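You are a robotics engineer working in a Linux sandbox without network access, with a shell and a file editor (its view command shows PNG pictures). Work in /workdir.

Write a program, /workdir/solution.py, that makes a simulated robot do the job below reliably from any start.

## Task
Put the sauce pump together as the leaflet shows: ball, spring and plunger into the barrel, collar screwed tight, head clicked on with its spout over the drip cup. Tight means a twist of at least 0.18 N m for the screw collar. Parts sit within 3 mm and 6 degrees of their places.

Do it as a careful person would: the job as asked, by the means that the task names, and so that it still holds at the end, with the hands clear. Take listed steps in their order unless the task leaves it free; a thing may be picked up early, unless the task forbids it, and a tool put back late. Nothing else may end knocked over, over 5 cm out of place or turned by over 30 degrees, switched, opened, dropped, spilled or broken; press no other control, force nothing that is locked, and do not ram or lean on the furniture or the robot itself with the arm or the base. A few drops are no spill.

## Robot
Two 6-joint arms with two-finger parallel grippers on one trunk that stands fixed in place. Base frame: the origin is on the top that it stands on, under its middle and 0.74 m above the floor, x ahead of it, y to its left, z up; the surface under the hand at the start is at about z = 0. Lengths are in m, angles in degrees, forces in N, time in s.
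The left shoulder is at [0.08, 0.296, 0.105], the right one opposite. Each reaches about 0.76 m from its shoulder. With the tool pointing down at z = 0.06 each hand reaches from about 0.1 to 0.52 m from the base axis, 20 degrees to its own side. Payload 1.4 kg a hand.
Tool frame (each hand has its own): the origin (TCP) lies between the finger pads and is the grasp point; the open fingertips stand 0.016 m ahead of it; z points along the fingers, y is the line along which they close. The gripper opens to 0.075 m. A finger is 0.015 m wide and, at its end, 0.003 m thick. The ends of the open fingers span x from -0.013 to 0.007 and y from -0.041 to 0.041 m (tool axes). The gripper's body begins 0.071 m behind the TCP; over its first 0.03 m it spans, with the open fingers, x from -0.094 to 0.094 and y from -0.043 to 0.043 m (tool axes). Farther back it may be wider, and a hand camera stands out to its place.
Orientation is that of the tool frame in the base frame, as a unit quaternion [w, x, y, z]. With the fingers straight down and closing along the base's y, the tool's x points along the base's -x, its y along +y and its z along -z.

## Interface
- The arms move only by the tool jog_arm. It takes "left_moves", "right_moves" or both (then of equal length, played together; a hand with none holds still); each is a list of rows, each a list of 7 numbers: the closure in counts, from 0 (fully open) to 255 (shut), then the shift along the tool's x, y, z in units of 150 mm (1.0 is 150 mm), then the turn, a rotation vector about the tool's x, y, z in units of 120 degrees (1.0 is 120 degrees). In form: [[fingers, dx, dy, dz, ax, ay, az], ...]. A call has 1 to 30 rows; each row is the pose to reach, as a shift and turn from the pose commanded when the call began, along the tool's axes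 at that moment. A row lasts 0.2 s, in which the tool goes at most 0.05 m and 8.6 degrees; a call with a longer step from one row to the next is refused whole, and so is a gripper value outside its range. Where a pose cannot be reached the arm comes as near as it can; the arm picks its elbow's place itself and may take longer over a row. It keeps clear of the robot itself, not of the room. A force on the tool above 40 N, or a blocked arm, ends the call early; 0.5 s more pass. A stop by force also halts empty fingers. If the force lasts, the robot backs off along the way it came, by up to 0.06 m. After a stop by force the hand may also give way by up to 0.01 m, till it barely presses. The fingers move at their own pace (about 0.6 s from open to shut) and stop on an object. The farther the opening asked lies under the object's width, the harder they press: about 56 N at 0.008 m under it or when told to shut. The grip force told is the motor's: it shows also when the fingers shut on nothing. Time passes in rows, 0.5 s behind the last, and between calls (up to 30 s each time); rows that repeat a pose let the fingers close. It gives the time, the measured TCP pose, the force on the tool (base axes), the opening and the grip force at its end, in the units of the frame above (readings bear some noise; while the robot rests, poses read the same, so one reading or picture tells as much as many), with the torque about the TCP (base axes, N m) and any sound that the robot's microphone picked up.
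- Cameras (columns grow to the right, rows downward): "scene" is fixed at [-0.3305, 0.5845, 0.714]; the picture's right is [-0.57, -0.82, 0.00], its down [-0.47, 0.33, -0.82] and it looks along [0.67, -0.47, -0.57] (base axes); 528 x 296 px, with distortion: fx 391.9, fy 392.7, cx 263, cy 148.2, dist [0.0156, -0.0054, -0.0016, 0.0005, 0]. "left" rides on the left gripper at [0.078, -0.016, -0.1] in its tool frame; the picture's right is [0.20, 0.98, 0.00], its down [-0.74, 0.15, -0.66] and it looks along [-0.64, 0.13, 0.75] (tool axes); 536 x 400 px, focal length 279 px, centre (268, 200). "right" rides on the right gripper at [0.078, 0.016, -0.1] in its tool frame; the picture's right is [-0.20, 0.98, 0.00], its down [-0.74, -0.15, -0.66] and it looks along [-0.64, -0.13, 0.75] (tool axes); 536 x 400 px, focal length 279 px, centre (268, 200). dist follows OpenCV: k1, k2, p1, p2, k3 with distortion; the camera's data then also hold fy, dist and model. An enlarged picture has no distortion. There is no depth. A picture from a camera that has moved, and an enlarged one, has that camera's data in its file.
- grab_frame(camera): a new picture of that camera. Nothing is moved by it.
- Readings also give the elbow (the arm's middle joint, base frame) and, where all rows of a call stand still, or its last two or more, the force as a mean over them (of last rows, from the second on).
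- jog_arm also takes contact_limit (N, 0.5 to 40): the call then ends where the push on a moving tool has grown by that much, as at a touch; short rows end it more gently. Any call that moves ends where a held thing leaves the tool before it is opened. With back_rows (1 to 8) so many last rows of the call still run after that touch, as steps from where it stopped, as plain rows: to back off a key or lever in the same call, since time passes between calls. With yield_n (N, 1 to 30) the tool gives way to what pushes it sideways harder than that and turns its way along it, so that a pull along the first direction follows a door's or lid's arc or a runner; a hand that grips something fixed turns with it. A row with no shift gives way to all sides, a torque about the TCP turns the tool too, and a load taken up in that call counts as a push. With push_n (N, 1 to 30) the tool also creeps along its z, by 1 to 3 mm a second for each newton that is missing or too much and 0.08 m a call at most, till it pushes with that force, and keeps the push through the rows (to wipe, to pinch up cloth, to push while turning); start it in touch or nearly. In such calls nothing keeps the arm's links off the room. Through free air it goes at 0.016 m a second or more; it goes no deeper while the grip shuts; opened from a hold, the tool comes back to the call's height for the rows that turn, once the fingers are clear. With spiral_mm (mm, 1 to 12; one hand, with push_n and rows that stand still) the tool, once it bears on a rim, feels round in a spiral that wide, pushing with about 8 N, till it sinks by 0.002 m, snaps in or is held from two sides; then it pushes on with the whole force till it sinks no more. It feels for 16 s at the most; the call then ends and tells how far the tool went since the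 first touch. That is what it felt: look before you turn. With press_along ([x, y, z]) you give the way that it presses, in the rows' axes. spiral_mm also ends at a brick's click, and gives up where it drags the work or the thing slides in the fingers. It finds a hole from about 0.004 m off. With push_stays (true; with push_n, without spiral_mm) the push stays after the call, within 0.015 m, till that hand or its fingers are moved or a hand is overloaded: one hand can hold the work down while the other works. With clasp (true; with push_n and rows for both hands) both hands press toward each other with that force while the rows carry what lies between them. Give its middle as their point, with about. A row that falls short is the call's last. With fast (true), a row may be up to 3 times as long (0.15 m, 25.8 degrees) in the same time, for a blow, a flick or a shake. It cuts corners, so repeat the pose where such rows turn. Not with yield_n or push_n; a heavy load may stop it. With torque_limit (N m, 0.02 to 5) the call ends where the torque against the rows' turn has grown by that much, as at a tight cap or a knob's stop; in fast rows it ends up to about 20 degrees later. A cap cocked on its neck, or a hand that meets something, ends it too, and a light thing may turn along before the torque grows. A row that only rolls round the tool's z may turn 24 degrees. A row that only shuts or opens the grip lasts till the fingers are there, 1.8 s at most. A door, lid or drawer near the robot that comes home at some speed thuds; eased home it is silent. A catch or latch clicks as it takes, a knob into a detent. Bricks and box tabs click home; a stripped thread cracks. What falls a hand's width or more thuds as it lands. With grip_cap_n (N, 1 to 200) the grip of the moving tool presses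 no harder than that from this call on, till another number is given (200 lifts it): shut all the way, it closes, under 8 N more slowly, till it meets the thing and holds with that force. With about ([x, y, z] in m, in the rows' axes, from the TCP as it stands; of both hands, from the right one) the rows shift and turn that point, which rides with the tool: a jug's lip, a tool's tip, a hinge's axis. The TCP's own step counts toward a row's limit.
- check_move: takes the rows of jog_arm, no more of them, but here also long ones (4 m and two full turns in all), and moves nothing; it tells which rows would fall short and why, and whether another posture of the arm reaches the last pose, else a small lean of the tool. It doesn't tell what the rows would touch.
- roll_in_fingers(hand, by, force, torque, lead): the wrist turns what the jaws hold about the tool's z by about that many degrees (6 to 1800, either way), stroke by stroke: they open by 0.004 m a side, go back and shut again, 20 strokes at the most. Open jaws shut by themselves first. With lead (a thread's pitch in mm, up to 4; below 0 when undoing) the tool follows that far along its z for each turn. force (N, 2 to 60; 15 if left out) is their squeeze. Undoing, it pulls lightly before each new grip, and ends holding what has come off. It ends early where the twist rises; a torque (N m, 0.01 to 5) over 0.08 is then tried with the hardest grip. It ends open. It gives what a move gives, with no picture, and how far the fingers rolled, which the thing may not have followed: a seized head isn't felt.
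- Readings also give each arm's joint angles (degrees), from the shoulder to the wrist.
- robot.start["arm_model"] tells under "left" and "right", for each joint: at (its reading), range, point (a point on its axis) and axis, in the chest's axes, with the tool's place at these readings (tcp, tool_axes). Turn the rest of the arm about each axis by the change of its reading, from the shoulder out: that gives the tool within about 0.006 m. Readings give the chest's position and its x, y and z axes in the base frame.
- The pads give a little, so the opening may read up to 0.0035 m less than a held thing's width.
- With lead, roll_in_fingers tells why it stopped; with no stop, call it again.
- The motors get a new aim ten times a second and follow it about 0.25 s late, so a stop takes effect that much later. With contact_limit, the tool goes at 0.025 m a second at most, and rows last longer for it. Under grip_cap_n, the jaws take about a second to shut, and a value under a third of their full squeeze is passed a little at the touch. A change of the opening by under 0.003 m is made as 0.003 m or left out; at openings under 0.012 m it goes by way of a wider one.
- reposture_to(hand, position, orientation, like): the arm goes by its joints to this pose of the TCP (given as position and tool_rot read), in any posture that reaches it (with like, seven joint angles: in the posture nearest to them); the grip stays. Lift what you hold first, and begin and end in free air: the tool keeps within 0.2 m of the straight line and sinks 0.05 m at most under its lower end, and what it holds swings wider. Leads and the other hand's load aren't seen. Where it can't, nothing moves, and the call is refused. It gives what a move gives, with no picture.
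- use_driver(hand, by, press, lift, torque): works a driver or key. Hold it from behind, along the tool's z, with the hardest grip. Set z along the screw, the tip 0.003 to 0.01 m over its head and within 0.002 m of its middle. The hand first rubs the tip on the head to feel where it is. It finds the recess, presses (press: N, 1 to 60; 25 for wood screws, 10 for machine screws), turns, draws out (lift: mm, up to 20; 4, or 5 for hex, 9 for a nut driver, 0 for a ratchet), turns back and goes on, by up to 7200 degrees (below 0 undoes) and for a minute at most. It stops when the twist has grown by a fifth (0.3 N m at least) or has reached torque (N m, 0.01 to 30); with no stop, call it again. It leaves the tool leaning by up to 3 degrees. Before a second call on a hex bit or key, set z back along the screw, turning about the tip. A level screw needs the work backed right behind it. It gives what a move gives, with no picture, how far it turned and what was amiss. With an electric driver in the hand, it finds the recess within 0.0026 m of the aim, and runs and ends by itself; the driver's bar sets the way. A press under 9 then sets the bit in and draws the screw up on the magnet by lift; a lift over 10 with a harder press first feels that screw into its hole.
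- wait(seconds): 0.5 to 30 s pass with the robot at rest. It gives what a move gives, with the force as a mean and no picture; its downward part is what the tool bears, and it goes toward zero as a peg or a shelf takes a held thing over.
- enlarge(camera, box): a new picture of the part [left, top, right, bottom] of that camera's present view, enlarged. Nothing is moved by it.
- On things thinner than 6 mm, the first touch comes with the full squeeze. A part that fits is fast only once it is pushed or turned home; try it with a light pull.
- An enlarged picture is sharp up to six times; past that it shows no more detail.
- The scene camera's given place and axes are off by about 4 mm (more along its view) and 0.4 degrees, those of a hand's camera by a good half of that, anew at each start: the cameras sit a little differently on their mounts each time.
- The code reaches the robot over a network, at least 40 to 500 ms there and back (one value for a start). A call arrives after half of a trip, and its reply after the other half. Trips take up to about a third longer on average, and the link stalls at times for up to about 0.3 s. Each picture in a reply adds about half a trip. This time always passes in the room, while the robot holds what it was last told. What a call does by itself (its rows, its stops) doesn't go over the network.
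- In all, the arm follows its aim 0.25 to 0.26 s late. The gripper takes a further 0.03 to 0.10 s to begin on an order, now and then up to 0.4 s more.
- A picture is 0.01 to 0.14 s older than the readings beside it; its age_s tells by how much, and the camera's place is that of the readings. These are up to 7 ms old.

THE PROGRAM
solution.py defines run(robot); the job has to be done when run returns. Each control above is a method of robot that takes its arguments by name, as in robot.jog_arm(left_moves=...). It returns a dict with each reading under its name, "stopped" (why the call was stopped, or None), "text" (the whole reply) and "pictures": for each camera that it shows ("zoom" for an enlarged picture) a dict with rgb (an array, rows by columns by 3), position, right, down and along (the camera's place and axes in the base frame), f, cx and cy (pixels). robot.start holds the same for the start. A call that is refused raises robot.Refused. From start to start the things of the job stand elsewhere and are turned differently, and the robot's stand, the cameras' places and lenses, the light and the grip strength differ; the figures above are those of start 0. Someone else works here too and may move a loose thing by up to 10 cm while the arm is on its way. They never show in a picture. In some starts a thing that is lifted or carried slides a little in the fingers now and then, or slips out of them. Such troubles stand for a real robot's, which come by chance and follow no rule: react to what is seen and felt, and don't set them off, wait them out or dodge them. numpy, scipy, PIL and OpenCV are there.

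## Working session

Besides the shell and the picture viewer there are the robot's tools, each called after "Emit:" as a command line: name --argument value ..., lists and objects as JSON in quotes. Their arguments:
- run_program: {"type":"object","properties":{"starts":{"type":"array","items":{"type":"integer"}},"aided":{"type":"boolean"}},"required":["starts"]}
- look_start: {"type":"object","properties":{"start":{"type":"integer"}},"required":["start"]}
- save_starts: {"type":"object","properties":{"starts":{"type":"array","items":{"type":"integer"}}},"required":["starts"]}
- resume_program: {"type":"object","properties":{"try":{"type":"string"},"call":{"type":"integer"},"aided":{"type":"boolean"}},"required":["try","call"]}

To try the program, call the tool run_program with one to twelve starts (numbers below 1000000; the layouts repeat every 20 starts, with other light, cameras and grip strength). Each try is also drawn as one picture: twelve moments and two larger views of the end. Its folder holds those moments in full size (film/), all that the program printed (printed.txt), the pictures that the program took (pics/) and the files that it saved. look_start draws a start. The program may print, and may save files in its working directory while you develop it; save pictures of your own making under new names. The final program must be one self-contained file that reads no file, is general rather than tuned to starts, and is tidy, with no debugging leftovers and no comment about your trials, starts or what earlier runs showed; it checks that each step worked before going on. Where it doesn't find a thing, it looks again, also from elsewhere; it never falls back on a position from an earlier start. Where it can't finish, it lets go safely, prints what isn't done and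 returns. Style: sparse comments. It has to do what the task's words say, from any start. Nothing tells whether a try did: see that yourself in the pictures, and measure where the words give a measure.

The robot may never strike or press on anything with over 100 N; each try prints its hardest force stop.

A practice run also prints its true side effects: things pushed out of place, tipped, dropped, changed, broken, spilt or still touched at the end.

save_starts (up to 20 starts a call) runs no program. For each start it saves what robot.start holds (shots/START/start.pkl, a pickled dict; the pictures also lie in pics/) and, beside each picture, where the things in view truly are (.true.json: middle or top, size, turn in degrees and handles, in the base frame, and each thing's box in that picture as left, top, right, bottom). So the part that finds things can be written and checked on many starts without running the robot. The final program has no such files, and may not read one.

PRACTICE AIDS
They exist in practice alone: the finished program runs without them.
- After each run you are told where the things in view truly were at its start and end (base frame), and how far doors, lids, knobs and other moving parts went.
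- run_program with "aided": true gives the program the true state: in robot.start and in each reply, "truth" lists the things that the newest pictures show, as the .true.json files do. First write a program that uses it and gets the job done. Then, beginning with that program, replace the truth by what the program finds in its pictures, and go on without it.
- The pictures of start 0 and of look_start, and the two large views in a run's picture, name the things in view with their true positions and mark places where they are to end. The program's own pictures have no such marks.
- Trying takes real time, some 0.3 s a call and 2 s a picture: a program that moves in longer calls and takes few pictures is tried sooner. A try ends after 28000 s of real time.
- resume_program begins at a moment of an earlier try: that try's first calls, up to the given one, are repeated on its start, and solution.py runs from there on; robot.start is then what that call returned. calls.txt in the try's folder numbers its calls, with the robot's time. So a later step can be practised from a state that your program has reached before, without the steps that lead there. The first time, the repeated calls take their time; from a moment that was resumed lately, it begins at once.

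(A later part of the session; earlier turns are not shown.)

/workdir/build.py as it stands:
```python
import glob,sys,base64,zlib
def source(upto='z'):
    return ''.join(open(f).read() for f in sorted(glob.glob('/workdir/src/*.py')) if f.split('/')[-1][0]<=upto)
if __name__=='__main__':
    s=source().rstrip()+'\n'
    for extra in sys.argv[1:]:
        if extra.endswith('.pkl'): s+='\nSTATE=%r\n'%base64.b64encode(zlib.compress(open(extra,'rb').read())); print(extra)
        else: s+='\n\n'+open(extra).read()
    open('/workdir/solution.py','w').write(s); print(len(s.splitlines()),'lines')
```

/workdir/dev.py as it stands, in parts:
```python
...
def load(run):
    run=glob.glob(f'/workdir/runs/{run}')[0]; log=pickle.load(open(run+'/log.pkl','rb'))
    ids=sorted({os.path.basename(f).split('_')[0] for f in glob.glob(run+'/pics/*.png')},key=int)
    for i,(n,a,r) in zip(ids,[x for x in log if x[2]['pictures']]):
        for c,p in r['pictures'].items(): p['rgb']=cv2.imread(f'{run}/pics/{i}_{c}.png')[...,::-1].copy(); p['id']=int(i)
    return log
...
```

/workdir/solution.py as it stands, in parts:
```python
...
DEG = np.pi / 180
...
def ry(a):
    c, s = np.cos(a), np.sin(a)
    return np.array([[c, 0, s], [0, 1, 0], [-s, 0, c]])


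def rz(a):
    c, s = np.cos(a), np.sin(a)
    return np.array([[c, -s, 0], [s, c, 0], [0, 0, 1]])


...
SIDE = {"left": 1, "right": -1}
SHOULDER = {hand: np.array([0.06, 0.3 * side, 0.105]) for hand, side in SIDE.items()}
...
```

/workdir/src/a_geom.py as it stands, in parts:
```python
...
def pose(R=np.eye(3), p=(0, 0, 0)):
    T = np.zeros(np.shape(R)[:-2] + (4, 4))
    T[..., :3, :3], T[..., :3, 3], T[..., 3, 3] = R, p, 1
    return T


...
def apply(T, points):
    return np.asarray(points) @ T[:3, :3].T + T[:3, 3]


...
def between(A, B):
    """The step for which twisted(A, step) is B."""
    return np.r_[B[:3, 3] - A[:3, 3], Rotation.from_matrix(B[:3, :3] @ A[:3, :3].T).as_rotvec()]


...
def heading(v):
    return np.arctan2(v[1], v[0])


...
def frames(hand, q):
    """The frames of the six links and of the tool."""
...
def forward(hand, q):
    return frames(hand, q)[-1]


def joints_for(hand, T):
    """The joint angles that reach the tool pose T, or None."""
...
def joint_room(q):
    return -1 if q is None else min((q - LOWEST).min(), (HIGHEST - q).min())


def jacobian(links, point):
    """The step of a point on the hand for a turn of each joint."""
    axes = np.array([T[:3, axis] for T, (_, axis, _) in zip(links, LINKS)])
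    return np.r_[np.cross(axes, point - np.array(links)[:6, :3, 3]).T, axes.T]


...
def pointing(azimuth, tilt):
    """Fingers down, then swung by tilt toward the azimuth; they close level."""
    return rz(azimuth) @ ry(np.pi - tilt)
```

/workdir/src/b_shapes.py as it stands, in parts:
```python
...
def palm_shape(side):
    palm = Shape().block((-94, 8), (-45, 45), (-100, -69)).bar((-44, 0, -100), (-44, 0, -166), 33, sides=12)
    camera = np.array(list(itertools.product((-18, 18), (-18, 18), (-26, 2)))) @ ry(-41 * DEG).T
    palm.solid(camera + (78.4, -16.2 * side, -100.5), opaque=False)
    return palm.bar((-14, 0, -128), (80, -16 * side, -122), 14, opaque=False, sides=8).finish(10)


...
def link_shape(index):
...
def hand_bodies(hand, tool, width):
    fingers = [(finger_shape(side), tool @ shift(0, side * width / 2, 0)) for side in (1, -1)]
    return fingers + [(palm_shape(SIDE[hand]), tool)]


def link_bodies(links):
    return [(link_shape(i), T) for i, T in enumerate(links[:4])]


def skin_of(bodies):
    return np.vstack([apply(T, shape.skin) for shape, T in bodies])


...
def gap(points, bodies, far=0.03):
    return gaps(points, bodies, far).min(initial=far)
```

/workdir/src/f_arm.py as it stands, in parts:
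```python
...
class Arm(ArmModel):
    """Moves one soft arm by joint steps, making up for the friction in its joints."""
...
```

View /workdir/runs/028_start50/film.png

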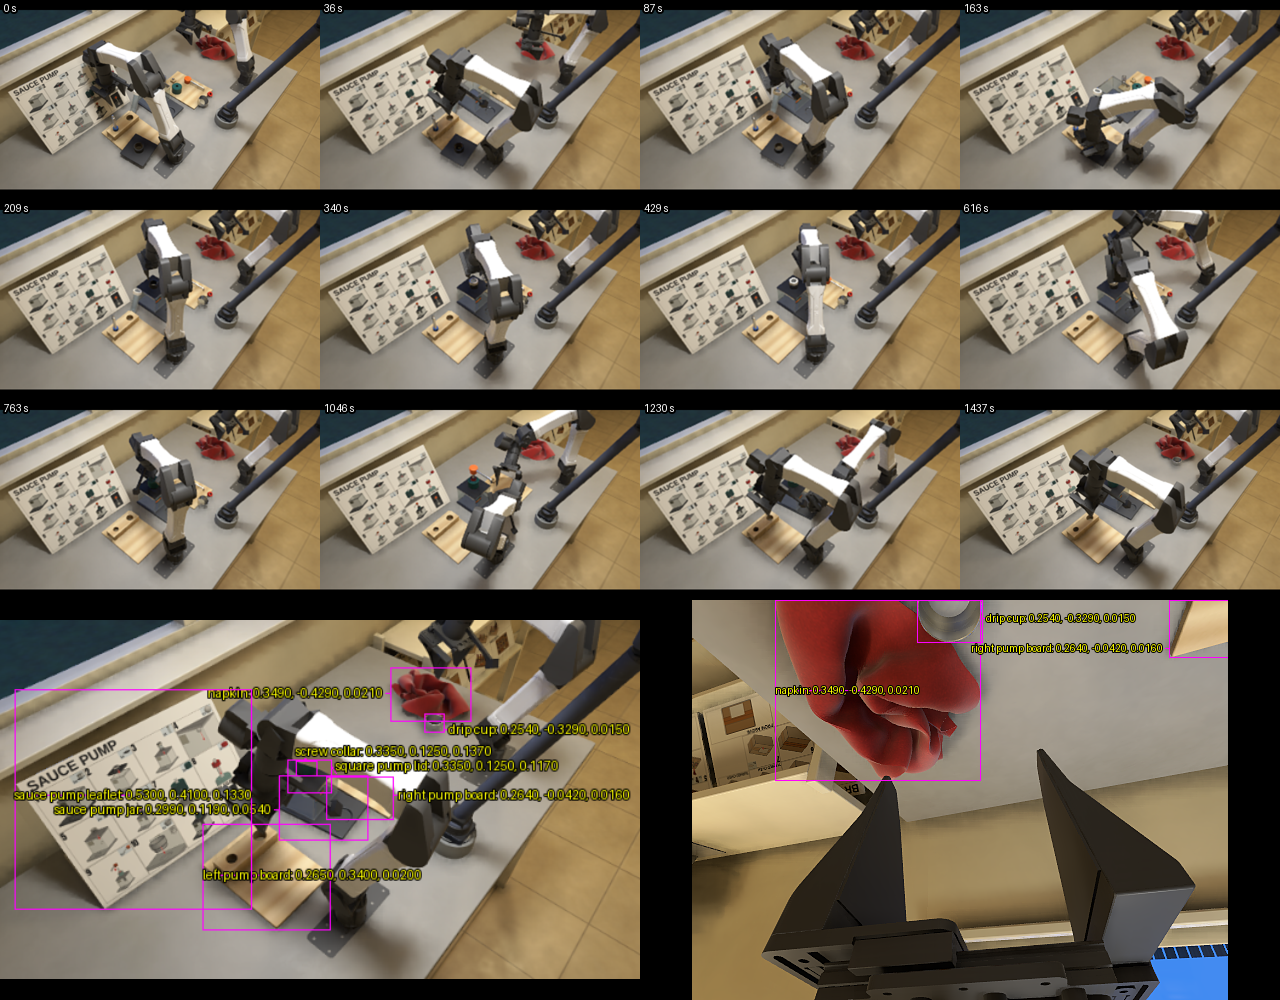

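```bash
cd /workdir && sed -n 95,186p src/a_geom.py; cat > u47.py <<'E'
from dev import *
K=Arm.STIFFNESS; rows=[]
for d in sorted(glob.glob('runs/02[478]_*')):
    try: log=pickle.load(open(d+'/log.pkl','rb'))
    except Exception: continue
    for i,(n,a,r) in enumerate(log):
        if n=='jog_arm' and 'aim' in a and 'left_position' in r and not r['stopped']:
            h='left' if 'left_moves' in a else 'right'
            w,x,y,z=r[h+'_tool_rot']; T=pose(Rotation.from_quat([x,y,z,w]).as_matrix(),r[h+'_position']); q=joints_for(h,T)
            if q is None: continue
            L=frames(h,q); tau=jacobian(L,T[:3,3]).T@np.r_[r[h+'_wrist_force'],r[h+'_torque']]
            rows.append((d[5:],i,h,q,a['aim']-q,tau/K,len(a[h+'_moves']),T[:3,3],r[h+'_gripper_width']))
pickle.dump(rows,open('/tmp/aims.pkl','wb'))
D=np.degrees(np.array([r[4] for r in rows])); E=np.degrees(np.array([r[5] for r in rows]))
for j in range(6):
    big=abs(E[:,j])>1
    print(j,big.sum(),'slope',np.median(D[big,j]/E[big,j]) if big.any() else '', 'pct',np.percentile(abs(D+E)[:,j],[50,99,99.9]))
m=abs(D+E).max(1); print(len(m),[(t,(m>t).sum()) for t in (1.5,2,2.5,3,4,6,10)])
for r,x,dd,e in zip(rows,m,D,E):
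    if x>2.5: print(r[0],r[1],r[2][0],r[6],'at',(r[7]*1000).round(),'q',np.degrees(r[3]).round(),'D',dd.round(1),'E',e.round(1))
E
python3 u47.py | cut -c1-220 | head -90
```

```text
def heading(v):
    return np.arctan2(v[1], v[0])


def wrap(angle, period=2 * np.pi):
    return (angle + period / 2) % period - period / 2


def raised(T, height):
    return shift(0, 0, height) @ T


def drawn(tool, distance):
    """The tool moved upward in the plane of its fingers."""
    return shift(*distance * unit(UP - tool[2, 1] * tool[:3, 1])) @ tool


def turned_like(T, other, period=0):
    """T turned about its own axis, by whole periods if any, so as to be most like the other pose."""
    M = T[:3, :3].T @ other[:3, :3]
    angle = np.arctan2(M[1, 0] - M[0, 1], M[0, 0] + M[1, 1])
    return T @ pose(rz(angle - wrap(angle, period) if period else angle))


def line(A, B, length=0.02, angle=6 * DEG):
    step = between(A, B)
    n = int(max(1, np.ceil(norm(step[:3]) / length), np.ceil(norm(step[3:]) / angle)))
    return [twisted(A, step * i / n) for i in range(1, n + 1)]


# ---------------------------------------------------------------- kinematics

SIDE = {"left": 1, "right": -1}
SHOULDER = {hand: np.array([0.06, 0.3 * side, 0.105]) for hand, side in SIDE.items()}
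LOWEST = np.array([-148, -88, -55, -88, -88, -118]) * DEG
HIGHEST = np.array([173, 118, 85, 88, 88, 118]) * DEG
LINKS = [(rz, 2, (0, 0, 0)), (ry, 1, (0.02, 0, 0)), (ry, 1, (0, 0, 0.264)),
         (ry, 1, (0.245, 0, 0.06)), (rz, 2, (0.074, 0, 0)), (rx, 0, (0, 0, 0))]
MASSES = [(0, (0, 0, 0)), (1.4, (0, 0, 0.13)), (1.0, (0.12, 0, 0.05)),
          (0.45, (0.06, 0, 0)), (0.4, (0.03, 0, 0)), (0.7, (0.08, 0, 0))]
TOOL = pose(ry(90 * DEG), (0.1663, 0, -0.044))


def frames(hand, q):
    """The frames of the six links and of the tool."""
    T, found = pose(p=SHOULDER[hand]), []
    for (turn, _, offset), angle in zip(LINKS, q):
        T = T @ pose(turn(angle), offset)
        found.append(T)
    return found + [T @ TOOL]


def forward(hand, q):
    return frames(hand, q)[-1]


def joints_for(hand, T):
    """The joint angles that reach the tool pose T, or None."""
    R = T[:3, :3] @ TOOL[:3, :3].T
    wrist = T[:3, 3] - R @ TOOL[:3, 3] - SHOULDER[hand]
    M = rz(-heading(wrist)) @ R
    pitch = np.arctan2(-M[2, 0], M[0, 0])
    out = np.hypot(*wrist[:2]) - 0.02 - 0.074 * np.cos(pitch)
    up = wrist[2] + 0.074 * np.sin(pitch)
    a, b, d = 0.264, np.hypot(0.245, 0.06), np.hypot(out, up)
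    if not a - b < d < a + b:
        return None
    shoulder = np.arctan2(out, up) - np.arccos((a * a + d * d - b * b) / (2 * a * d))
    elbow = np.pi - np.arccos((a * a + b * b - d * d) / (2 * a * b)) - np.arctan2(0.245, 0.06)
    return np.array([heading(wrist), shoulder, elbow, pitch - shoulder - elbow,
                     np.arcsin(np.clip(M[1, 0], -1, 1)), np.arctan2(-M[1, 2], M[1, 1])])


def joint_room(q):
    return -1 if q is None else min((q - LOWEST).min(), (HIGHEST - q).min())


def jacobian(links, point):
    """The step of a point on the hand for a turn of each joint."""
    axes = np.array([T[:3, axis] for T, (_, axis, _) in zip(links, LINKS)])
    return np.r_[np.cross(axes, point - np.array(links)[:6, :3, 3]).T, axes.T]


def gravity_torques(links):
    return sum(9.81 * mass * jacobian(links, apply(links[i], centre))[2] * (np.arange(6) <= i)
               for i, (mass, centre) in enumerate(MASSES))


def pointing(azimuth, tilt):
    """Fingers down, then swung by tilt toward the azimuth; they close level."""
    return rz(azimuth) @ ry(np.pi - tilt)

0 10 slope -0.44080225346994717 pct [ 0.2   1.11 27.91]
1 338 slope -0.30440288456263986 pct [ 0.49  1.92 10.98]
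2 1054 slope -0.799210205781838 pct [ 0.31  1.51 19.87]
3 8728 slope 0.09504269359647641 pct [ 2.45  8.53 23.22]
4 1655 slope -0.03166642089726929 pct [ 0.53  2.47 35.33]
5 421 slope -0.7746764708417846 pct [ 0.28  1.37 28.26]
11681 [(1.5, np.int64(8183)), (2, np.int64(6824)), (2.5, np.int64(5794)), (3, np.int64(4797)), (4, np.int64(2943)), (6, np.int64(795)), (10, np.int64(49))]
024_start18 15 l 14 at [260.  67. 190.] q [-50.  10. -12.  82.  -2.  14.] D [-0.1  1.4 -1.4  0.7 -0.6  0.3] E [ 0.1  0.4  0.5  1.8  0.4 -0.3]
024_start18 22 r 10 at [ 305. -344.  190.] q [-12.  -3.   1.  84.  -6.  37.] D [-0.1 -0.4  0.4  0.4 -0.2  0.7] E [ 0.2 -0.3 -0.9 -4.1  0.8  0.1]
024_start18 24 r 5 at [ 228. -270.  182.] q [  7. -20.  17.  85.  -6.  37.] D [ 0.4 -0.6  1.   0.4 -0.2 -0.1] E [-0.  -0.1 -0.5 -3.4  0.   0.2]
024_start18 28 r 10 at [ 145. -152.  178.] q [ 57. -20.  18.  84.  -6.  36.] D [ 0.1 -0.6  0.2 -0.2 -0.5  0.9] E [-0.1 -0.  -0.5 -2.8 -0.8 -0.2]
024_start18 40 r 12 at [ 248. -324.  200.] q [ -8. -24.  16.  77.   1.  -0.] D [-0.3  0.1  0.1  0.7 -0.9  0.5] E [ 0.1 -0.1 -0.6 -3.4  0.7  0.2]
024_start18 41 l 6 at [334. 305. 159.] q [ 1. -0.  6. 73. -1.  5.] D [-0.5  0.9 -0.8 -0.2 -1.1  0.4] E [0.  0.3 0.9 4.1 0.4 0. ]
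024_start18 46 l 8 at [388.  83. 129.] q [-32.  14.  -1.  53.  -5.   5.] D [-0.4  0.   0.   0.5 -0.   0.2] E [-0.1  0.1  0.5  3.4 -0.3 -0.1]
024_start18 53 r 11 at [351. -38.  97.] q [41. 12.  9. 43.  4. -5.] D [ 0.5  0.5 -0.3 -0.3  0.7 -0.6] E [0.2 0.6 1.3 6.6 0.7 0.3]
024_start18 72 l 19 at [283. 148. 161.] q [-33.  -1.   7.  73.   1. -14.] D [-0.3  0.7 -0.8 -0.6  0.2  0.2] E [-0.   0.4  0.9  4.  -0.2  0. ]
024_start18 79 l 2 at [284. 146. 157.] q [-33.  -1.   8.  72.   1. -14.] D [ 0.1 -0.7  1.3 -0.9 -0.2 -0. ] E [-0.   0.1 -0.2 -2.1 -0.2 -0.3]
024_start18 80 l 1 at [282. 147. 150.] q [-33.  -1.   9.  71.   1. -14.] D [ 0.2 -0.7  0.3 -0.3 -0.3 -0.2] E [ 0.  -0.  -0.6 -4.1  0.2 -0.1]
024_start18 81 l 1 at [282. 147. 149.] q [-33.  -1.  10.  71.   1. -14.] D [ 0.3 -0.7  0.4 -0.6 -0.4 -0.3] E [-0.2 -0.  -0.4 -2.7 -1.  -0.1]
024_start18 82 l 1 at [283. 147. 147.] q [-33.  -1.  10.  70.   1. -14.] D [ 0.2 -0.8  0.6 -0.6 -0.3 -0.3] E [-0.   0.1 -0.2 -2.7 -0.   0.1]
024_start18 87 l 1 at [284. 146. 144.] q [-33.  -2.  11.  69.   1. -14.] D [-0.1 -0.4 -0.1  0.  -0.1 -0.6] E [-0.2  0.1 -0.4 -3.1 -0.9 -0.4]
024_start18 88 l 1 at [283. 146. 144.] q [-33.  -1.  11.  69.   1. -14.] D [ 0.  -0.5  0.2 -0.2 -0.1 -0.6] E [ 0.1  0.2 -0.2 -2.6  0.4  0.3]
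024_start18 90 l 1 at [283. 145. 136.] q [-33.  -1.  13.  67.   1. -14.] D [ 0.  -0.6  0.2 -0.1 -0.2 -0.5] E [-0.  -0.1 -0.5 -3.1 -0.1 -0.2]
024_start18 93 l 1 at [283. 145. 132.] q [-33.  -2.  14.  66.   1. -14.] D [ 0.1 -0.1  1.1 -1.  -0.2 -0.5] E [ 0.  -0.7 -1.  -1.5  0.7  0.1]
024_start18 103 l 8 at [320. 298. 173.] q [  2. -27.  29.  50.  -3.   1.] D [ 0.2 -0.4  1.4 -1.  -0.5 -0.1] E [-0.1 -0.1 -0.5 -2.9 -0.4 -0.2]
024_start18 104 l 2 at [320. 298. 172.] q [  2. -27.  29.  50.  -4.   1.] D [-0.  -0.3  0.3 -0.4  0.1 -0.2] E [-0.1 -0.2 -0.5 -2.5 -0.2 -0.1]
024_start18 108 l 2 at [318. 298. 149.] q [  2. -28.  35.  45.  -4.   1.] D [ 0.1  0.  -0.  -0.1  0.3 -0.3] E [-0.1 -0.1 -0.5 -2.5 -0.3 -0.1]
024_start18 109 l 1 at [320. 298. 148.] q [  2. -28.  35.  45.  -4.   1.] D [-0.   0.2  0.4 -0.5  0.4 -0.1] E [-0.1 -0.2 -0.6 -2.1 -0.3  0.2]
024_start18 123 l 1 at [282. 148. 272.] q [-32. -17.  -1.  71.  -3.   1.] D [ 0.4 -0.4  0.8 -0.5 -0.6  0.5] E [-0.2 -0.2 -0.6 -3.2 -1.  -0.2]
024_start18 124 l 1 at [282. 148. 267.] q [-32. -17.   1.  70.  -4.   1.] D [ 0.4 -0.1  0.3 -0.2 -0.5  0.3] E [-0.2 -0.4 -0.8 -3.2 -0.9 -0.4]
024_start18 126 l 1 at [282. 149. 262.] q [-32. -18.   2.  69.  -4.   1.] D [-0.  -0.3  0.5 -0.4 -0.1  0.1] E [ 0.2 -0.  -0.4 -2.4  0.7 -0.3]
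024_start18 132 l 1 at [282. 148. 259.] q [-32. -18.   3.  68.  -4.   1.] D [ 0.  -0.2  0.2 -0.2 -0.   0. ] E [-0.1 -0.1 -0.6 -3.3 -0.6 -0. ]
024_start18 138 l 1 at [282. 149. 240.] q [-32. -20.   9.  64.  -4.   1.] D [-0.1 -0.   0.  -0.2  0.2  0. ] E [-0.   0.1 -0.3 -2.5  0.   0. ]
024_start18 141 l 1 at [283. 148. 226.] q [-32. -21.  13.  61.  -4.   1.] D [-0.2 -0.4  0.5 -0.3  0.3 -0. ] E [ 0.  -0.1 -0.4 -2.2  0.3  0.2]
024_start18 143 l 1 at [283. 149. 215.] q [-32. -22.  16.  59.  -4.   1.] D [-0.2 -0.2  0.2 -0.1  0.3 -0.1] E [ 0.  -0.2 -0.6 -3.1  0.   0.3]
024_start18 150 l 1 at [283. 148. 182.] q [-32. -24.  25.  52.  -4.   1.] D [-0.1 -0.5  0.6 -0.4  0.2 -0. ] E [ 0.1 -0.2 -0.7 -3.3  0.2  0.1]
024_start18 151 l 1 at [283. 148. 176.] q [-32. -24.  27.  51.  -4.   1.] D [-0.3 -0.5  0.5 -0.4  0.3 -0.1] E [ 0.1  0.1 -0.2 -2.6  0.7  0.1]
024_start18 152 l 1 at [283. 148. 171.] q [-32. -24.  28.  50.  -4.   1.] D [-0.3 -0.6  0.7 -0.5  0.4 -0.2] E [-0.1 -0.  -0.6 -4.  -0.5 -0.3]
024_start18 153 l 1 at [283. 148. 167.] q [-32. -24.  29.  49.  -4.   1.] D [-0.2 -0.6  0.8 -0.6  0.3 -0.1] E [-0.1  0.1 -0.3 -2.3 -0.7 -0.2]
024_start18 155 l 1 at [283. 148. 157.] q [-32. -25.  31.  46.  -4.   1.] D [-0.2 -0.6  0.9 -0.5  0.3 -0.1] E [-0.  -0.1 -0.4 -2.2 -0.1  0.1]
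024_start18 160 l 3 at [277. 152. 172.] q [-32. -26.  29.  50.  -4.   1.] D [ 0.2 -0.3 -0.6  0.7 -0.2  0.3] E [0.1 0.4 0.7 2.7 0.6 0.2]
024_start18 165 r 20 at [ 251. -326.  199.] q [ -8. -23.  15.  78.   0.  -0.] D [-0.5 -0.2 -0.3  0.8  0.1  0.3] E [0.1 0.2 0.6 2.2 0.4 0.2]
024_start18 167 l 13 at [342. -38.  78.] q [-50.  29. -11.  52.   0.  -8.] D [-0.2  1.  -0.8  0.3  0.2 -0.6] E [-0.1  0.3  0.5  2.8 -0.4  0.2]
024_start18 171 l 2 at [342. -39.  59.] q [-50.  29.  -7.  48.   0.  -8.] D [-0.1  0.1  0.4 -0.5  0.2  0.4] E [-0.1 -0.1  0.3  3.  -0.3  0. ]
024_start18 172 l 1 at [342. -40.  52.] q [-50.  30.  -6.  46.   1.  -8.] D [-0.1  0.   0.1 -0.   0.   0.2] E [ 0.1 -0.2  0.3  3.  -0.   0. ]
024_start18 184 l 1 at [283. 148. 194.] q [-33.  -7.   6.  72.  -2.   1.] D [ 0.2  1.7 -1.4  0.5 -0.3 -0.1] E [-0.1  0.4  0.9  4.1 -0.3 -0.2]
024_start18 188 l 1 at [287. 146. 176.] q [-33.  -6.   9.  69.  -2.   1.] D [ 0.  -0.9  0.8 -0.7 -0.2  0.2] E [ 0.  -0.3 -0.8 -3.8  0.   0.1]
024_start18 193 l 1 at [286. 146. 176.] q [-33.  -7.   9.  68.  -2.   1.] D [-0.1 -0.9  0.7 -0.6  0.   0.1] E [-0.2 -0.2 -0.5 -2.2 -0.9 -0.4]
024_start18 195 l 1 at [286. 146. 173.] q [-33.  -7.  10.  68.  -2.   1.] D [-0.2 -1.   1.1 -1.   0.1  0.1] E [ 0.  -0.3 -0.9 -4.5  0.1 -0.1]
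024_start18 199 r 15 at [ 249. -324.  200.] q [ -8. -23.  15.  78.   0.  -0.] D [-0.6 -0.6 -0.6  0.6 -0.5  0.4] E [ 0.   0.3  0.7  2.1  0.  -0.5]
024_start18 207 l 26 at [435.  65.  58.] q [-26.  43. -29.  71.  -8. -39.] D [ 0.2  0.8  0.2  0.2 -0.4  0. ] E [-0.2  0.6  1.4  8.8  0.3  1. ]
024_start18 208 l 2 at [435.  65.  58.] q [-26.  43. -29.  71.  -8. -39.] D [ 0.2  0.5  0.3  0.1 -0.2  0. ] E [-0.1  0.3  0.7  5.   0.2  0.5]
024_start18 211 l 2 at [436.  64.  52.] q [-26.  43. -28.  69.  -8. -39.] D [ 0.3  0.3  1.3 -0.5 -0.1 -0.3] E [-0.1 -0.7 -0.9 -4.8 -1.  -0.7]
024_start18 221 r 17 at [239.  99. 193.] q [68.  0. 12. 25. -8. 11.] D [ 0.5  0.2 -0.1 -0.4 -0.5  0.3] E [ 0.   0.1  0.6  4.   0.1 -0.5]
024_start18 240 l 1 at [283. 152. 187.] q [  3. -40.  73. -36. -71.  -6.] D [ 0.2  0.6  0.4 -1.6 -0.2 -0.5] E [ 0.1 -0.2 -0.4 -0.9  0.2 -0.2]
024_start18 246 l 2 at [284. 153. 161.] q [  3. -34.  79. -51. -71.  -8.] D [-0.1 -0.7 -0.6  2.  -0.1  0.6] E [0.1 0.3 0.4 1.1 0.7 0.3]
024_start18 248 l 4 at [271. 176. 173.] q [ 12. -40.  78. -46. -79. -10.] D [ 0.1 -0.3 -1.8  2.  -0.4  0.5] E [-0.   0.3  0.6  1.6 -0.  -0. ]
024_start18 261 l 1 at [323. 380. 144.] q [ 18. -20.  30.  47.  -2.  -1.] D [-0.2 -0.3  0.7 -0.3  0.3  0.1] E [ 0.2 -0.4 -0.9 -3.8  0.8  0.2]
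024_start18 262 l 2 at [322. 380. 130.] q [ 18. -20.  33.  44.  -2.  -1.] D [ 0.   0.3  0.5 -0.4 -0.   0.7] E [-0.  -0.3 -0.6 -2.2 -0.1 -0. ]
024_start18 268 l 12 at [320. 381. 151.] q [ 18. -19.  27.  51.  -1.  -1.] D [ 0.1  0.  -0.8  0.2 -0.3  0.1] E [-0.2  0.4  0.9  3.6 -0.7 -0.1]
024_start18 269 l 18 at [285. 149. 258.] q [-32. -12.  -3.  74.  -4.   2.] D [-0.5  0.3 -0.7  0.3  0.4 -0.6] E [0.1 0.3 0.9 4.5 0.7 0.5]
024_start18 270 r 26 at [290.  78. 189.] q [ 48.  11.  -1.  40.  39. -37.] D [ 0.3  0.9 -0.6 -0.1  0.5 -0.3] E [0.3 0.2 0.7 4.3 0.8 0.9]
024_start18 276 l 1 at [283. 147. 259.] q [-32. -14.  -2.  73.  -4.   1.] D [-0.2 -0.9  0.9 -0.8  0.2 -0.3] E [ 0.2  0.  -0.8 -5.9  0.6  0.4]
024_start18 277 l 2 at [281. 148. 251.] q [-33. -15.   1.  71.  -3.   1.] D [ 0.1 -0.3  0.3 -0.6 -0.1 -0.1] E [ 0.4 -0.1 -0.6 -3.8  2.2  0.6]
024_start18 278 l 1 at [283. 148. 250.] q [-32. -15.   2.  70.  -4.   1.] D [ 0.1 -0.2  0.5 -0.5 -0.2  0.1] E [ 0.  -0.1 -0.6 -4.   0.4  0.4]
024_start18 287 l 1 at [283. 147. 240.] q [-32. -16.   5.  68.  -3.   1.] D [ 0.2 -0.1  0.3 -0.3 -0.4  0.3] E [-0.1 -0.1 -0.5 -3.  -0.5 -0.1]
024_start18 288 l 1 at [283. 147. 235.] q [-32. -16.   6.  67.  -3.   1.] D [ 0.2 -0.2  0.3 -0.4 -0.5  0.3] E [ 0.   0.  -0.3 -2.7  0.  -0. ]
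024_start18 289 l 1 at [284. 147. 233.] q [-32. -16.   7.  67.  -3.   1.] D [ 0.2 -0.4  0.4 -0.4 -0.4  0.2] E [-0.1 -0.1 -0.5 -3.3 -0.3  0.1]
024_start18 290 l 1 at [283. 147. 231.] q [-32. -16.   7.  66.  -3.   1.] D [ 0.1 -0.4  0.6 -0.7 -0.4  0.3] E [ 0.1 -0.3 -0.7 -3.1  0.3  0.1]
024_start18 291 l 1 at [283. 147. 228.] q [-32. -17.   8.  66.  -3.   1.] D [ 0.1 -0.4  0.5 -0.6 -0.4  0.3] E [-0.  -0.3 -0.7 -2.8 -0.4 -0. ]
024_start18 292 l 1 at [283. 146. 224.] q [-32. -17.   9.  65.  -3.   1.] D [ 0.2 -0.5  0.8 -0.8 -0.4  0.3] E [-0.  -0.1 -0.7 -3.9 -0.1 -0.2]
024_start18 293 l 1 at [283. 147. 218.] q [-32. -17.  11.  64.  -3.   1.] D [ 0.1 -0.4  0.5 -0.6 -0.4  0.3] E [ 0.1 -0.1 -0.5 -3.2  0.1 -0. ]
024_start18 294 l 1 at [283. 147. 213.] q [-33. -18.  12.  63.  -3.   1.] D [ 0.2 -0.4  0.6 -0.7 -0.4  0.3] E [ 0.1 -0.1 -0.5 -3.   0.5  0.2]
024_start18 295 l 1 at [283. 147. 208.] q [-32. -18.  14.  61.  -4.   1.] D [ 0.  -0.2  0.4 -0.6 -0.4  0.1] E [-0.2 -0.  -0.3 -2.1 -0.9 -0.5]
024_start18 296 l 1 at [283. 146. 203.] q [-33. -19.  16.  60.  -3.   1.] D [ 0.1 -0.3  0.3 -0.4 -0.4  0.1] E [-0.2 -0.1 -0.5 -2.6 -0.8  0. ]
024_start18 297 l 1 at [283. 146. 198.] q [-33. -19.  17.  59.  -4.   1.] D [ 0.2 -0.2  0.3 -0.3 -0.3 -0. ] E [ 0.1 -0.2 -0.7 -3.8  0.4 -0. ]
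024_start18 298 l 1 at [283. 146. 193.] q [-33. -19.  18.  58.  -4.   1.] D [ 0.2 -0.3  0.4 -0.5 -0.3  0.1] E [ 0.1 -0.2 -0.7 -3.2  0.4  0. ]
024_start18 299 l 1 at [282. 147. 190.] q [-33. -20.  19.  57.  -4.   1.] D [ 0.1  0.1  0.5 -0.5 -0.3 -0. ] E [-0.1 -0.4 -0.8 -2.6 -0.3 -0.1]
024_start18 302 l 6 at [271. 155. 231.] q [-32. -20.  10.  66.  -3.   1.] D [ 0.4  0.3 -0.6  0.8 -0.3  0.4] E [0.  0.3 0.6 2.7 0.3 0.1]
024_start18 308 l 16 at [266.   5.  77.] q [-55.   1.  28.  29.   3. -10.] D [-0.2  0.6  0.4 -0.2  0.1 -0.4] E [-0.2  0.3  0.8  4.4 -0.7  0.2]
024_start18 314 l 1 at [265.   4.  54.] q [-55.   3.  32.  24.   3. -10.] D [ 0.1  0.3  0.3 -0.2 -0.3 -0.1] E [-0.  -0.3 -0.6 -2.6  0.   0.3]
024_start18 319 l 12 at [265.   6.  83.] q [-55.   1.  27.  31.   2. -10.] D [-0.  -0.6 -1.   0.5 -0.  -0.2] E [0.1 0.6 1.  3.9 0.3 0.2]
024_start18 329 l 1 at [284. 148. 254.] q [-32. -14.  -1.  72.  -5.   2.] D [-0.2  0.2  0.1 -0.2  0.2 -0.1] E [ 0.1 -0.2 -0.6 -3.2  0.4  0.1]
024_start18 330 l 1 at [284. 148. 251.] q [-32. -14.  -0.  72.  -5.   2.] D [-0.2  0.1  0.2 -0.4  0.2 -0.2] E [ 0.  -0.  -0.4 -2.7 -0.1 -0. ]
024_start18 338 l 1 at [284. 146. 241.] q [-32. -15.   3.  70.  -5.   2.] D [-0.  -0.1  0.4 -0.6  0.2 -0.1] E [ 0.1 -0.2 -0.7 -3.9  0.3 -0. ]
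024_start18 339 l 1 at [284. 146. 239.] q [-32. -15.   4.  69.  -4.   2.] D [ 0.1 -0.1  0.4 -0.6  0.1  0.1] E [ 0.1 -0.1 -0.6 -3.6  0.3  0.3]
024_start18 341 l 1 at [284. 146. 232.] q [-32. -15.   6.  68.  -5.   2.] D [ 0.1 -0.2  0.7 -0.8  0.1  0.1] E [ 0.1 -0.1 -0.4 -2.4  0.4  0.1]
024_start18 342 l 1 at [284. 146. 226.] q [-32. -16.   8.  66.  -5.   2.] D [ 0.1 -0.2  0.4 -0.6  0.1  0.2] E [ 0.1 -0.2 -0.7 -4.3  0.2  0. ]
024_start18 343 l 1 at [284. 146. 221.] q [-32. -16.   9.  65.  -4.   2.] D [ 0.1 -0.3  0.6 -0.7 -0.1  0.3] E [-0.1 -0.2 -0.5 -2.1 -0.7 -0.3]
024_start18 344 l 1 at [284. 146. 215.] q [-32. -17.  11.  64.  -4.   2.] D [ 0.2 -0.3  0.5 -0.7 -0.   0.2] E [ 0.2 -0.1 -0.5 -2.7  0.9  0.3]Traceback (most recent call last):
  File "/workdir/u47.py", line 20, in <module>
    if x>2.5: print(r[0],r[1],r[2][0],r[6],'at',(r[7]*1000).round(),'q',np.degrees(r[3]).round(),'D',dd.round(1),'E',e.round(1))
              ~~~~~^^^^^^^^^^^^^^^^^^^^^^^^^^^^^^^^^^^^^^^^^^^^^^^^^^^^^^^^^^^^^^^^^^^^^^^^^^^^^^^^^^^^^^^^^^^^^^^^^^^^^^^^^^^^^
BrokenPipeError: [Errno 32] Broken pipe
```

```bash
cd /workdir && cat > u48.py <<'E'
from dev import *
def selfgaps(h,q):
    L=frames(h,q); palm=apply(L[-1],palm_shape(SIDE[h]).skin); base=[(link_shape(0),pose(p=SHOULDER[h]))]; mast=[(link_shape('mast'),np.eye(4))]; B=link_bodies(L)
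    w=skin_of(B[3:4]); f=skin_of(B[2:3])
    return np.array([gap(palm,base,.06),gap(palm,mast,.06),gap(palm,B[1:2],.06),gap(w,base,.06),gap(w,mast,.06),gap(w,B[1:2],.06),gap(f,base,.06),gap(f,mast,.06)])*1000
if __name__=='__main__':
  rows=[]
  for d in sorted(glob.glob('runs/02[2-8]_*')):
    try: log=pickle.load(open(d+'/log.pkl','rb'))
    except Exception: continue
    last=-9
    for i,(n,a,r) in enumerate(log):
        if n=='jog_arm' and 'aim' in a and 'left_position' in r and not r['stopped']:
            h='left' if 'left_moves' in a else 'right'
            w,x,y,z=r[h+'_tool_rot']; T=pose(Rotation.from_quat([x,y,z,w]).as_matrix(),r[h+'_position']); q=joints_for(h,T)
            if q is None: continue
            D=np.degrees(a['aim']-q); F=norm(r[h+'_wrist_force']); e=between(T,forward(h,a['aim']))
            rows.append((abs(D).max(),F,norm(e[:3])*1000,norm(e[3:])/DEG,len(a[h+'_moves'])))
            if abs(D).max()>3.5 and F<5:
                if i>last+8: print(d[5:],i,h[0],len(a[h+'_moves']),'q',np.degrees(q).round().astype(int),'D',D.round().astype(int),'F%.0f'%F,selfgaps(h,q).round().astype(int))
                last=i
  rows=np.array(rows); free=rows[rows[:,1]<5]
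  print(len(rows),np.percentile(free[:,[0,2,3]],[50,90,99,99.5],axis=0))
E
python3 u48.py | cut -c1-200 | tail -50
```

```text
023_start14 194 l 26 q [134 -38  23 186  -2 173] D [-211  -13   13 -140   27 -188] F2 [60 60 20 60 60 60 60 60]
023_start14 215 l 19 q [133 -41  21 157  11 156] D [-169   12   23 -111  -34 -122] F1 [60 60 35 60 60 60 60 60]
023_start14 453 l 21 q [-45   0  10  66 -27  57] D [1 1 0 2 0 4] F2 [60 60 60 60 60 60 60 60]
023_start16 461 l 21 q [-30   0  10  62 -27  56] D [ 0  1  0  2 -1  4] F2 [60 60 60 60 60 60 60 60]
023_start16 594 l 23 q [-73 -38  67  19  29 -24] D [ 13  -6   6 -11 -20  16] F1 [52 60 60 60 60 60 60 60]
023_start16 631 l 3 q [-60 -41  76  -1  10  -8] D [-2 -8  0  9  2 -1] F1 [46 60 60 33 60 49 39 60]
023_start17 441 l 21 q [-42   2   8  63 -28  53] D [ 0  1  0  2 -1  4] F2 [60 60 60 60 60 60 60 60]
023_start17 645 l 18 q [-86 -57  72  18  24 -25] D [ 4 -3  5 -6 -5 10] F3 [41 60 60 41 60 60 60 60]
023_start19 646 r 1 q [ 83  10  28  18 -36  50] D [ 0  2  1 -4  0 -1] F2 [60  7 60 60 59 60 60 54]
023_start19 667 r 1 q [ 83  10  29  18 -37  49] D [ 0  2  1 -4  0  1] F1 [60  8 60 60 58 60 60 52]
023_start19 701 r 1 q [ 83  11  28  17 -37  49] D [ 0  2  2 -4  0  0] F1 [60  9 60 60 59 60 60 53]
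023_start19 798 r 30 q [ 82   2  34  12 -25  32] D [-90 -26 -20  66  25 -32] F3 [60  7 60 60 60 60 60 60]
023_start25 468 l 1 q [-57  -7  19  53  15 -22] D [ 0  0  2  0 -2  4] F3 [60 60 60 60 60 60 60 60]
024_start23 210 r 13 q [ -6 -22  19  75   0  -1] D [-3 -2 -4  3  0  1] F1 [60 60 57 60 60 60 60 60]
024_start23 287 r 15 q [ -7 -25  27  64  12   3] D [ -1   1 -12  13 -12  -3] F2 [60 60 60 60 60 60 60 60]
024_start28 139 r 8 q [ -7 -21  10  85  -2   1] D [-1 -3  6 -6  2 -1] F2 [60 60 54 60 60 60 60 60]
024_start29 637 l 1 q [-70 -41  72   4  14 -12] D [ 32  20 -65  54 -42  35] F2 [53 60 60 41 60 60 54 60]
024_start29 648 l 2 q [-76 -53  71  14  21 -21] D [  1   0   5 -11  -2   9] F2 [46 60 60 42 60 60 60 60]
024_start39 622 l 30 q [  8 -29  17  76   3  -2] D [ 1  5 -1  3 -3  2] F1 [60 60 58 60 60 60 60 60]
024_start51 447 l 1 q [-51  15  -6  59  24 -53] D [ 0 -1  2  0 -2  4] F4 [60 60 60 60 60 60 60 60]
026_start51 202 r 1 q [ 10 -30  55  76 -44 103] D [ 4  2  2  1 -2  5] F2 [13 60 19 41 60 55 60 60]
027_start20 616 l 9 q [-89 -51  71  24  29 -31] D [ 10  -6   6 -15 -13  21] F1 [38 60 60 35 60 59 60 60]
027_start24 623 r 6 q [ 86 -57  69  24 -31  23] D [ -9  -1   7 -13  14 -13] F3 [35 60 60 45 60 60 60 60]
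027_start26 632 l 4 q [ 33 -18  43  69 -45  96] D [ 0  0 -2  3 -4  0] F4 [60 60 60 60 60 60 60 60]
027_start28 508 l 1 q [-53  30 -25  63  20 -38] D [ 0  0  1  2 -2  4] F3 [60 60 60 60 60 60 60 60]
027_start32 615 r 25 q [ 74 -47  67  15 -14   4] D [ 13  20  -2 -18 -21  23] F1 [38 60 60 60 60 60 60 60]
027_start33 629 l 21 q [-35 -55  73  13 -19   2] D [-11  12   1 -16   6   3] F2 [25 60 57 40 60 60 60 60]
027_start35 197 l 15 q [-19 -53  20  83 -31  30] D [ 4  0  0  1 -3  3] F1 [60 60 42 60 60 60 60 60]
027_start35 240 l 13 q [-33 -60  23  77  -4   5] D [ 15   8  -3   5 -27  25] F1 [60 60 42 60 60 60 60 60]
028_start26 407 l 7 q [-41   9   1  51 -13  22] D [0 1 0 4 0 1] F3 [60 60 60 60 60 60 60 60]
028_start26 423 l 7 q [-41   9   1  50 -13  22] D [0 1 0 4 0 1] F2 [60 60 60 60 60 60 60 60]
028_start26 439 l 7 q [-41   9   2  50 -13  22] D [0 1 0 4 0 1] F2 [60 60 60 60 60 60 60 60]
028_start26 478 l 1 q [-39  12  -1  54 -21  37] D [0 1 0 4 0 2] F2 [60 60 60 60 60 60 60 60]
028_start26 685 l 30 q [-66 -40  71   5   9  -6] D [ 28  33 -73  51 -36  32] F2 [49 60 60 60 60 60 60 60]
028_start41 422 l 7 q [-52  21 -14  54  -9  20] D [ 1  1  0  4 -1  1] F3 [60 60 60 60 60 60 60 60]
028_start47 391 l 7 q [-66  -6  16  49 -10  19] D [1 1 0 4 0 1] F3 [60 60 60 60 60 60 60 60]
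028_start49 783 l 7 q [-79 -45  71  12  28 -22] D [ 27 -13   7  -6 -44  27] F2 [55 60 60 43 60 60 60 60]
028_start50 659 l 21 q [-74 -37  67  22  38 -31] D [ 29  -8   5 -11 -37  33] F1 [51 60 60 60 60 60 60 60]
028_start50 700 r 20 q [ 37  46 -48  78   0   8] D [ 3  4 -1  0  1  0] F2 [60 60 60 60 60 60 60 60]
028_start50 780 l 10 q [-71  47 -17   0   4 -15] D [ -2  10 -25  23  -3  17] F3 [60 60 60 60 60 60 60 60]
16355 [[ 0.73  3.02  0.71]
 [ 1.34  7.47  1.45]
 [ 2.87 16.96  3.93]
 [ 3.43 18.09  4.45]]
```

```bash
cd /workdir && grep -l check_move *.py old/* bak/* 2>/dev/null | head; cat > x7.py <<'E'
def run(robot):
    import pickle
    w,x,y,z=robot.start['left_tool_rot']; last=pose(Rotation.from_quat([x,y,z,w]).as_matrix(),robot.start['left_position'])
    out=[]
    for q in ([-45,-45,72,11,1,2],[-62,-49,76,8,12,-9],[-90,-60,77,12,19,-15],[-46,-43,74,-3,-13,5],[-15,-53,20,84,-34,33],[-18,-62,20,82,-31,30],[-30,-40,84,-40,0,0],[-40,-30,60,40,0,0],[-73,57,-42,23,1,2]):
        T=forward('left',np.array(q)*DEG); step=between(np.eye(4),inv(last)@T)
        try: r=robot.check_move(left_moves=[[0,*(step/np.repeat([.15,120*DEG],3)).tolist()]]); print(q,{k:v for k,v in r.items() if k!='pictures' and not k.startswith(('left','right'))})
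        except robot.Refused as e: print(q,'REFUSED',e)
E
python3 build.py x7.py
```

```text
2201 lines
```

Emit:
run_program --starts '[0]' --aided true

```text
start 0: the program ran to its end; ended at 2 s after 9 calls; force stops 0; side effects: none; picture: runs/029_start0/film.png
truly, at the start (base frame, m): sauce pump jar middle [0.219, 0.043, 0.054], turned -82.0 degrees; square pump lid middle [0.259, 0.253, 0.026], turned -89.0 degrees; pump barrel middle [0.416, 0.245, 0.069], turned -85.0 degrees; valve ball middle [0.395, -0.14, 0.027], turned -90.0 degrees; pump spring middle [0.428, -0.012, 0.011], turned -10.0 degrees; pump plunger middle [0.366, 0.298, 0.078], turned -89.0 degrees; portion ring middle [0.413, -0.224, 0.015], turned -140.0 degrees; drip cup middle [0.243, -0.1, 0.024], turned -90.0 degrees; screw collar middle [0.32, -0.098, 0.027], turned -90.0 degrees; spout head middle [0.259, -0.214, 0.016], turned 140.0 degrees; left pump board middle [0.307, 0.254, 0.02], turned -89.0 degrees; sauce pump leaflet middle [0.567, 0.309, 0.133], turned -88.0 degrees; right pump board middle [0.315, -0.14, 0.016], turned -90.0 degrees; napkin middle [0.399, -0.529, 0.021], its own corners [[0.52, -0.515, 0.001], [0.462, -0.596, 0.001], [0.266, -0.547, 0.001], [0.421, -0.435, 0.015]], 26% lying open
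truly, at the end (base frame, m): sauce pump jar middle [0.219, 0.043, 0.054], turned -82.0 degrees; square pump lid middle [0.259, 0.253, 0.026], turned -89.0 degrees; pump barrel middle [0.416, 0.245, 0.069], turned -85.0 degrees; valve ball middle [0.395, -0.14, 0.027], turned -90.0 degrees; pump spring middle [0.428, -0.012, 0.011], turned -10.0 degrees; pump plunger middle [0.366, 0.298, 0.078], turned -89.0 degrees; portion ring middle [0.413, -0.224, 0.015], turned -140.0 degrees; drip cup middle [0.243, -0.1, 0.024], turned -90.0 degrees; screw collar middle [0.32, -0.098, 0.027], turned -90.0 degrees; spout head middle [0.259, -0.214, 0.016], turned 140.0 degrees; left pump board middle [0.307, 0.254, 0.02], turned -89.0 degrees; sauce pump leaflet middle [0.567, 0.309, 0.133], turned -88.0 degrees; right pump board middle [0.315, -0.14, 0.016], turned -90.0 degrees; napkin middle [0.399, -0.529, 0.021], its own corners [[0.52, -0.515, 0.001], [0.462, -0.596, 0.001], [0.266, -0.547, 0.001], [0.421, -0.435, 0.015]], 26% lying open
: 0.26}]}
[-73, 57, -42, 23, 1, 2] {'stopped': None, 'text': 'left hand would fall short: row 1 (row 1: the arm would meet the other arm; short by 0.009 m and 1.0 degrees; no clear posture reaches the last pose from here; it does with the tool turned by [-14.0, -4.0, -1.0] degrees about the base axes)', 'truth': [{'name': 'sauce pump jar', 'centre': [0.219, 0.043, 0.054], 'size': [0.125, 0.2, 0.108], 'yaw': -82.0, 'tilt': 0, 'foot_top_z': [0.0, 0.108]}, {'name': 'square pump lid', 'centre': [0.259, 0.253, 0.026], 'size': [0.114, 0.114, 0.034], 'yaw': -89.0, 'tilt': 0, 'foot_top_z': [0.009, 0.043]}, {'name': 'pump barrel', 'centre': [0.416, 0.245, 0.069], 'size': [0.039, 0.037, 0.119], 'yaw': -85.0, 'tilt': 0, 'foot_top_z': [0.009, 0.128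]}, {'name': 'valve ball', 'centre': [0.395, -0.14, 0.027], 'size': [0.014, 0.014, 0.014], 'yaw': -90.0, 'tilt': 0, 'foot_top_z': [0.02, 0.034]}, {'name': 'pump spring', 'centre': [0.428, -0.012, 0.011], 'size': [0.023, 0.022, 0.06], 'yaw': -10.0, 'tilt': 90, 'foot_top_z': [-0.003, 0.025]}, {'name': 'pump plunger', 'centre': [0.366, 0.298, 0.078], 'size': [0.023, 0.023, 0.113], 'yaw': -89.0, 'tilt': 0, 'foot_top_z': [0.021, 0.134]}, {'name': 'portion ring', 'centre': [0.413, -0.224, 0.015], 'size': [0.026, 0.025, 0.012], 'yaw': -140.0, 'tilt': 0, 'foot_top_z': [0.009, 0.021]}, {'name': 'drip cup', 'centre': [0.243, -0.1, 0.024], 'size': [0.052, 0.049, 0.03], 'yaw': -90.0, 'tilt': 0, 'foot_top_z': [0.009, 0.039]}, {'name': 'screw collar', 'centre': [0.32, -0.098, 0.027], 'size': [0.053, 0.05, 0.036], 'yaw': -90.0, 'tilt': 0, 'foot_top_z': [0.009, 0.045]}, {'name': 'spout head', 'centre': [0.259, -0.214, 0.016], 'size': [0.038, 0.127, 0.028], 'yaw': 140.0, 'tilt': 2, 'foot_top_z': [0.0, 0.033]}, {'name': 'left pump board', 'centre': [0.307, 0.254, 0.02], 'size': [0.17, 0.23, 0.039], 'yaw': -89.0, 'tilt': 0, 'foot_top_z': [0.0, 0.039]}, {'name': 'sauce pump leaflet', 'centre': [0.567, 0.309, 0.133], 'size': [0.42, 0.193, 0.265], 'yaw': -88.0, 'tilt': 0, 'foot_top_z': [0.0, 0.265]}, {'name': 'right pump board', 'centre': [0.315, -0.14, 0.016], 'size': [0.17, 0.23, 0.031], 'yaw': -90.0, 'tilt': 0, 'foot_top_z': [0.0, 0.031]}, {'name': 'napkin', 'centre': [0.399, -0.529, 0.021], 'corners': [[0.255, -0.554, 0.014], [0.465, -0.612, 0.001], [0.52, -0.515, 0.001], [0.344, -0.44, 0.006]], 'top_z': 0.067, 'own_corners': [[0.52, -0.515, 0.001], [0.462, -0.596, 0.001], [0.266, -0.547, 0.001], [0.421, -0.435, 0.015]], 'lies_open': 0.26}]}
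```

```bash
cd /workdir && sed "s/, 'truth.*//" runs/029_start0/printed.txt | cut -c1-330
```

```text
[-45, -45, 72, 11, 1, 2] {'stopped': None, 'text': 'every row is in reach', 'every row is in reach': ''
[-62, -49, 76, 8, 12, -9] {'stopped': None, 'text': "left hand would fall short: row 1 (row 1: the arm would meet the robot's body; short by 0.033 m and 10.0 degrees; no clear posture reaches the last pose from here; it does with the tool turned by [11.0, 10.0, 0.0] degrees about the base axes)"
[-90, -60, 77, 12, 19, -15] {'stopped': None, 'text': "left hand would fall short: row 1 (row 1: the arm would meet the robot's body; short by 0.039 m and 11.0 degrees; no clear posture reaches the last pose from here; it does with the tool turned by [14.0, 6.0, -1.0] degrees about the base axes)"
[-46, -43, 74, -3, -13, 5] {'stopped': None, 'text': 'every row is in reach', 'every row is in reach': ''
[-15, -53, 20, 84, -34, 33] {'stopped': None, 'text': 'every row is in reach', 'every row is in reach': ''
[-18, -62, 20, 82, -31, 30] {'stopped': None, 'text': 'every row is in reach', 'every row is in reach': ''
[-30, -40, 84, -40, 0, 0] {'stopped': None, 'text': 'every row is in reach', 'every row is in reach': ''
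[-40, -30, 60, 40, 0, 0] {'stopped': None, 'text': "left hand would fall short: row 1 (row 1: the arm would meet the robot's body; short by 0.036 m and 7.0 degrees; no clear posture reaches the last pose from here; it does with the tool turned by [-2.0, 29.0, -7.0] degrees about the base axes)"
[-73, 57, -42, 23, 1, 2] {'stopped': None, 'text': 'left hand would fall short: row 1 (row 1: the arm would meet the other arm; short by 0.009 m and 1.0 degrees; no clear posture reaches the last pose from here; it does with the tool turned by [-14.0, -4.0, -1.0] degrees about the base axes)'
```

```bash
cd /workdir && cat > x7.py <<'E'
def run(robot):
    import pickle,time
    rng=np.random.default_rng(int(robot.start['left_position'][0]*1e5)); out=[]; t0=time.time()
    while len(out)<1500 and time.time()-t0<600:
        h=('left','right')[len(out)%2]; s=SIDE[h]
        w,x,y,z=robot.start[h+'_tool_rot']; last=pose(Rotation.from_quat([x,y,z,w]).as_matrix(),robot.start[h+'_position'])
        p=rng.uniform((0.06,-0.12,0.01),(0.36,0.55,0.33))*[1,s,1]; b=heading(p-SHOULDER[h])
        T=pose(pointing(b+rng.uniform(-80,80)*DEG,rng.uniform(-10,98)*DEG)@ry(0)@rz(rng.normal()*20*DEG),p); q=joints_for(h,T)
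        if joint_room(q)<2*DEG: continue
        L=frames(h,q); B=link_bodies(L); hand=hand_bodies(h,T,0.075); pts=skin_of(hand+B[3:4])
        if pts[:,2].min()<0.003: continue
        trunk=[(link_shape(0),pose(p=SHOULDER[h])),(link_shape('mast'),np.eye(4))]
        g=min(gap(pts,trunk+B[1:2],0.07),gap(skin_of(B[2:3]),trunk,0.07))
        if not -0.005<g<0.062: continue
        step=between(np.eye(4),inv(last)@T)
        try: r=robot.check_move(**{h+'_moves':[[0,*(step/np.repeat([.15,120*DEG],3)).tolist()]]})['text']
        except robot.Refused as e: r='REFUSED '+str(e)
        out.append((h,q,r))
        if len(out)%100==0: pickle.dump(out,open('map.pkl','wb'))
    pickle.dump(out,open('map.pkl','wb')); print(len(out),time.time()-t0)
E
python3 build.py x7.py
```

```text
2213 lines
```

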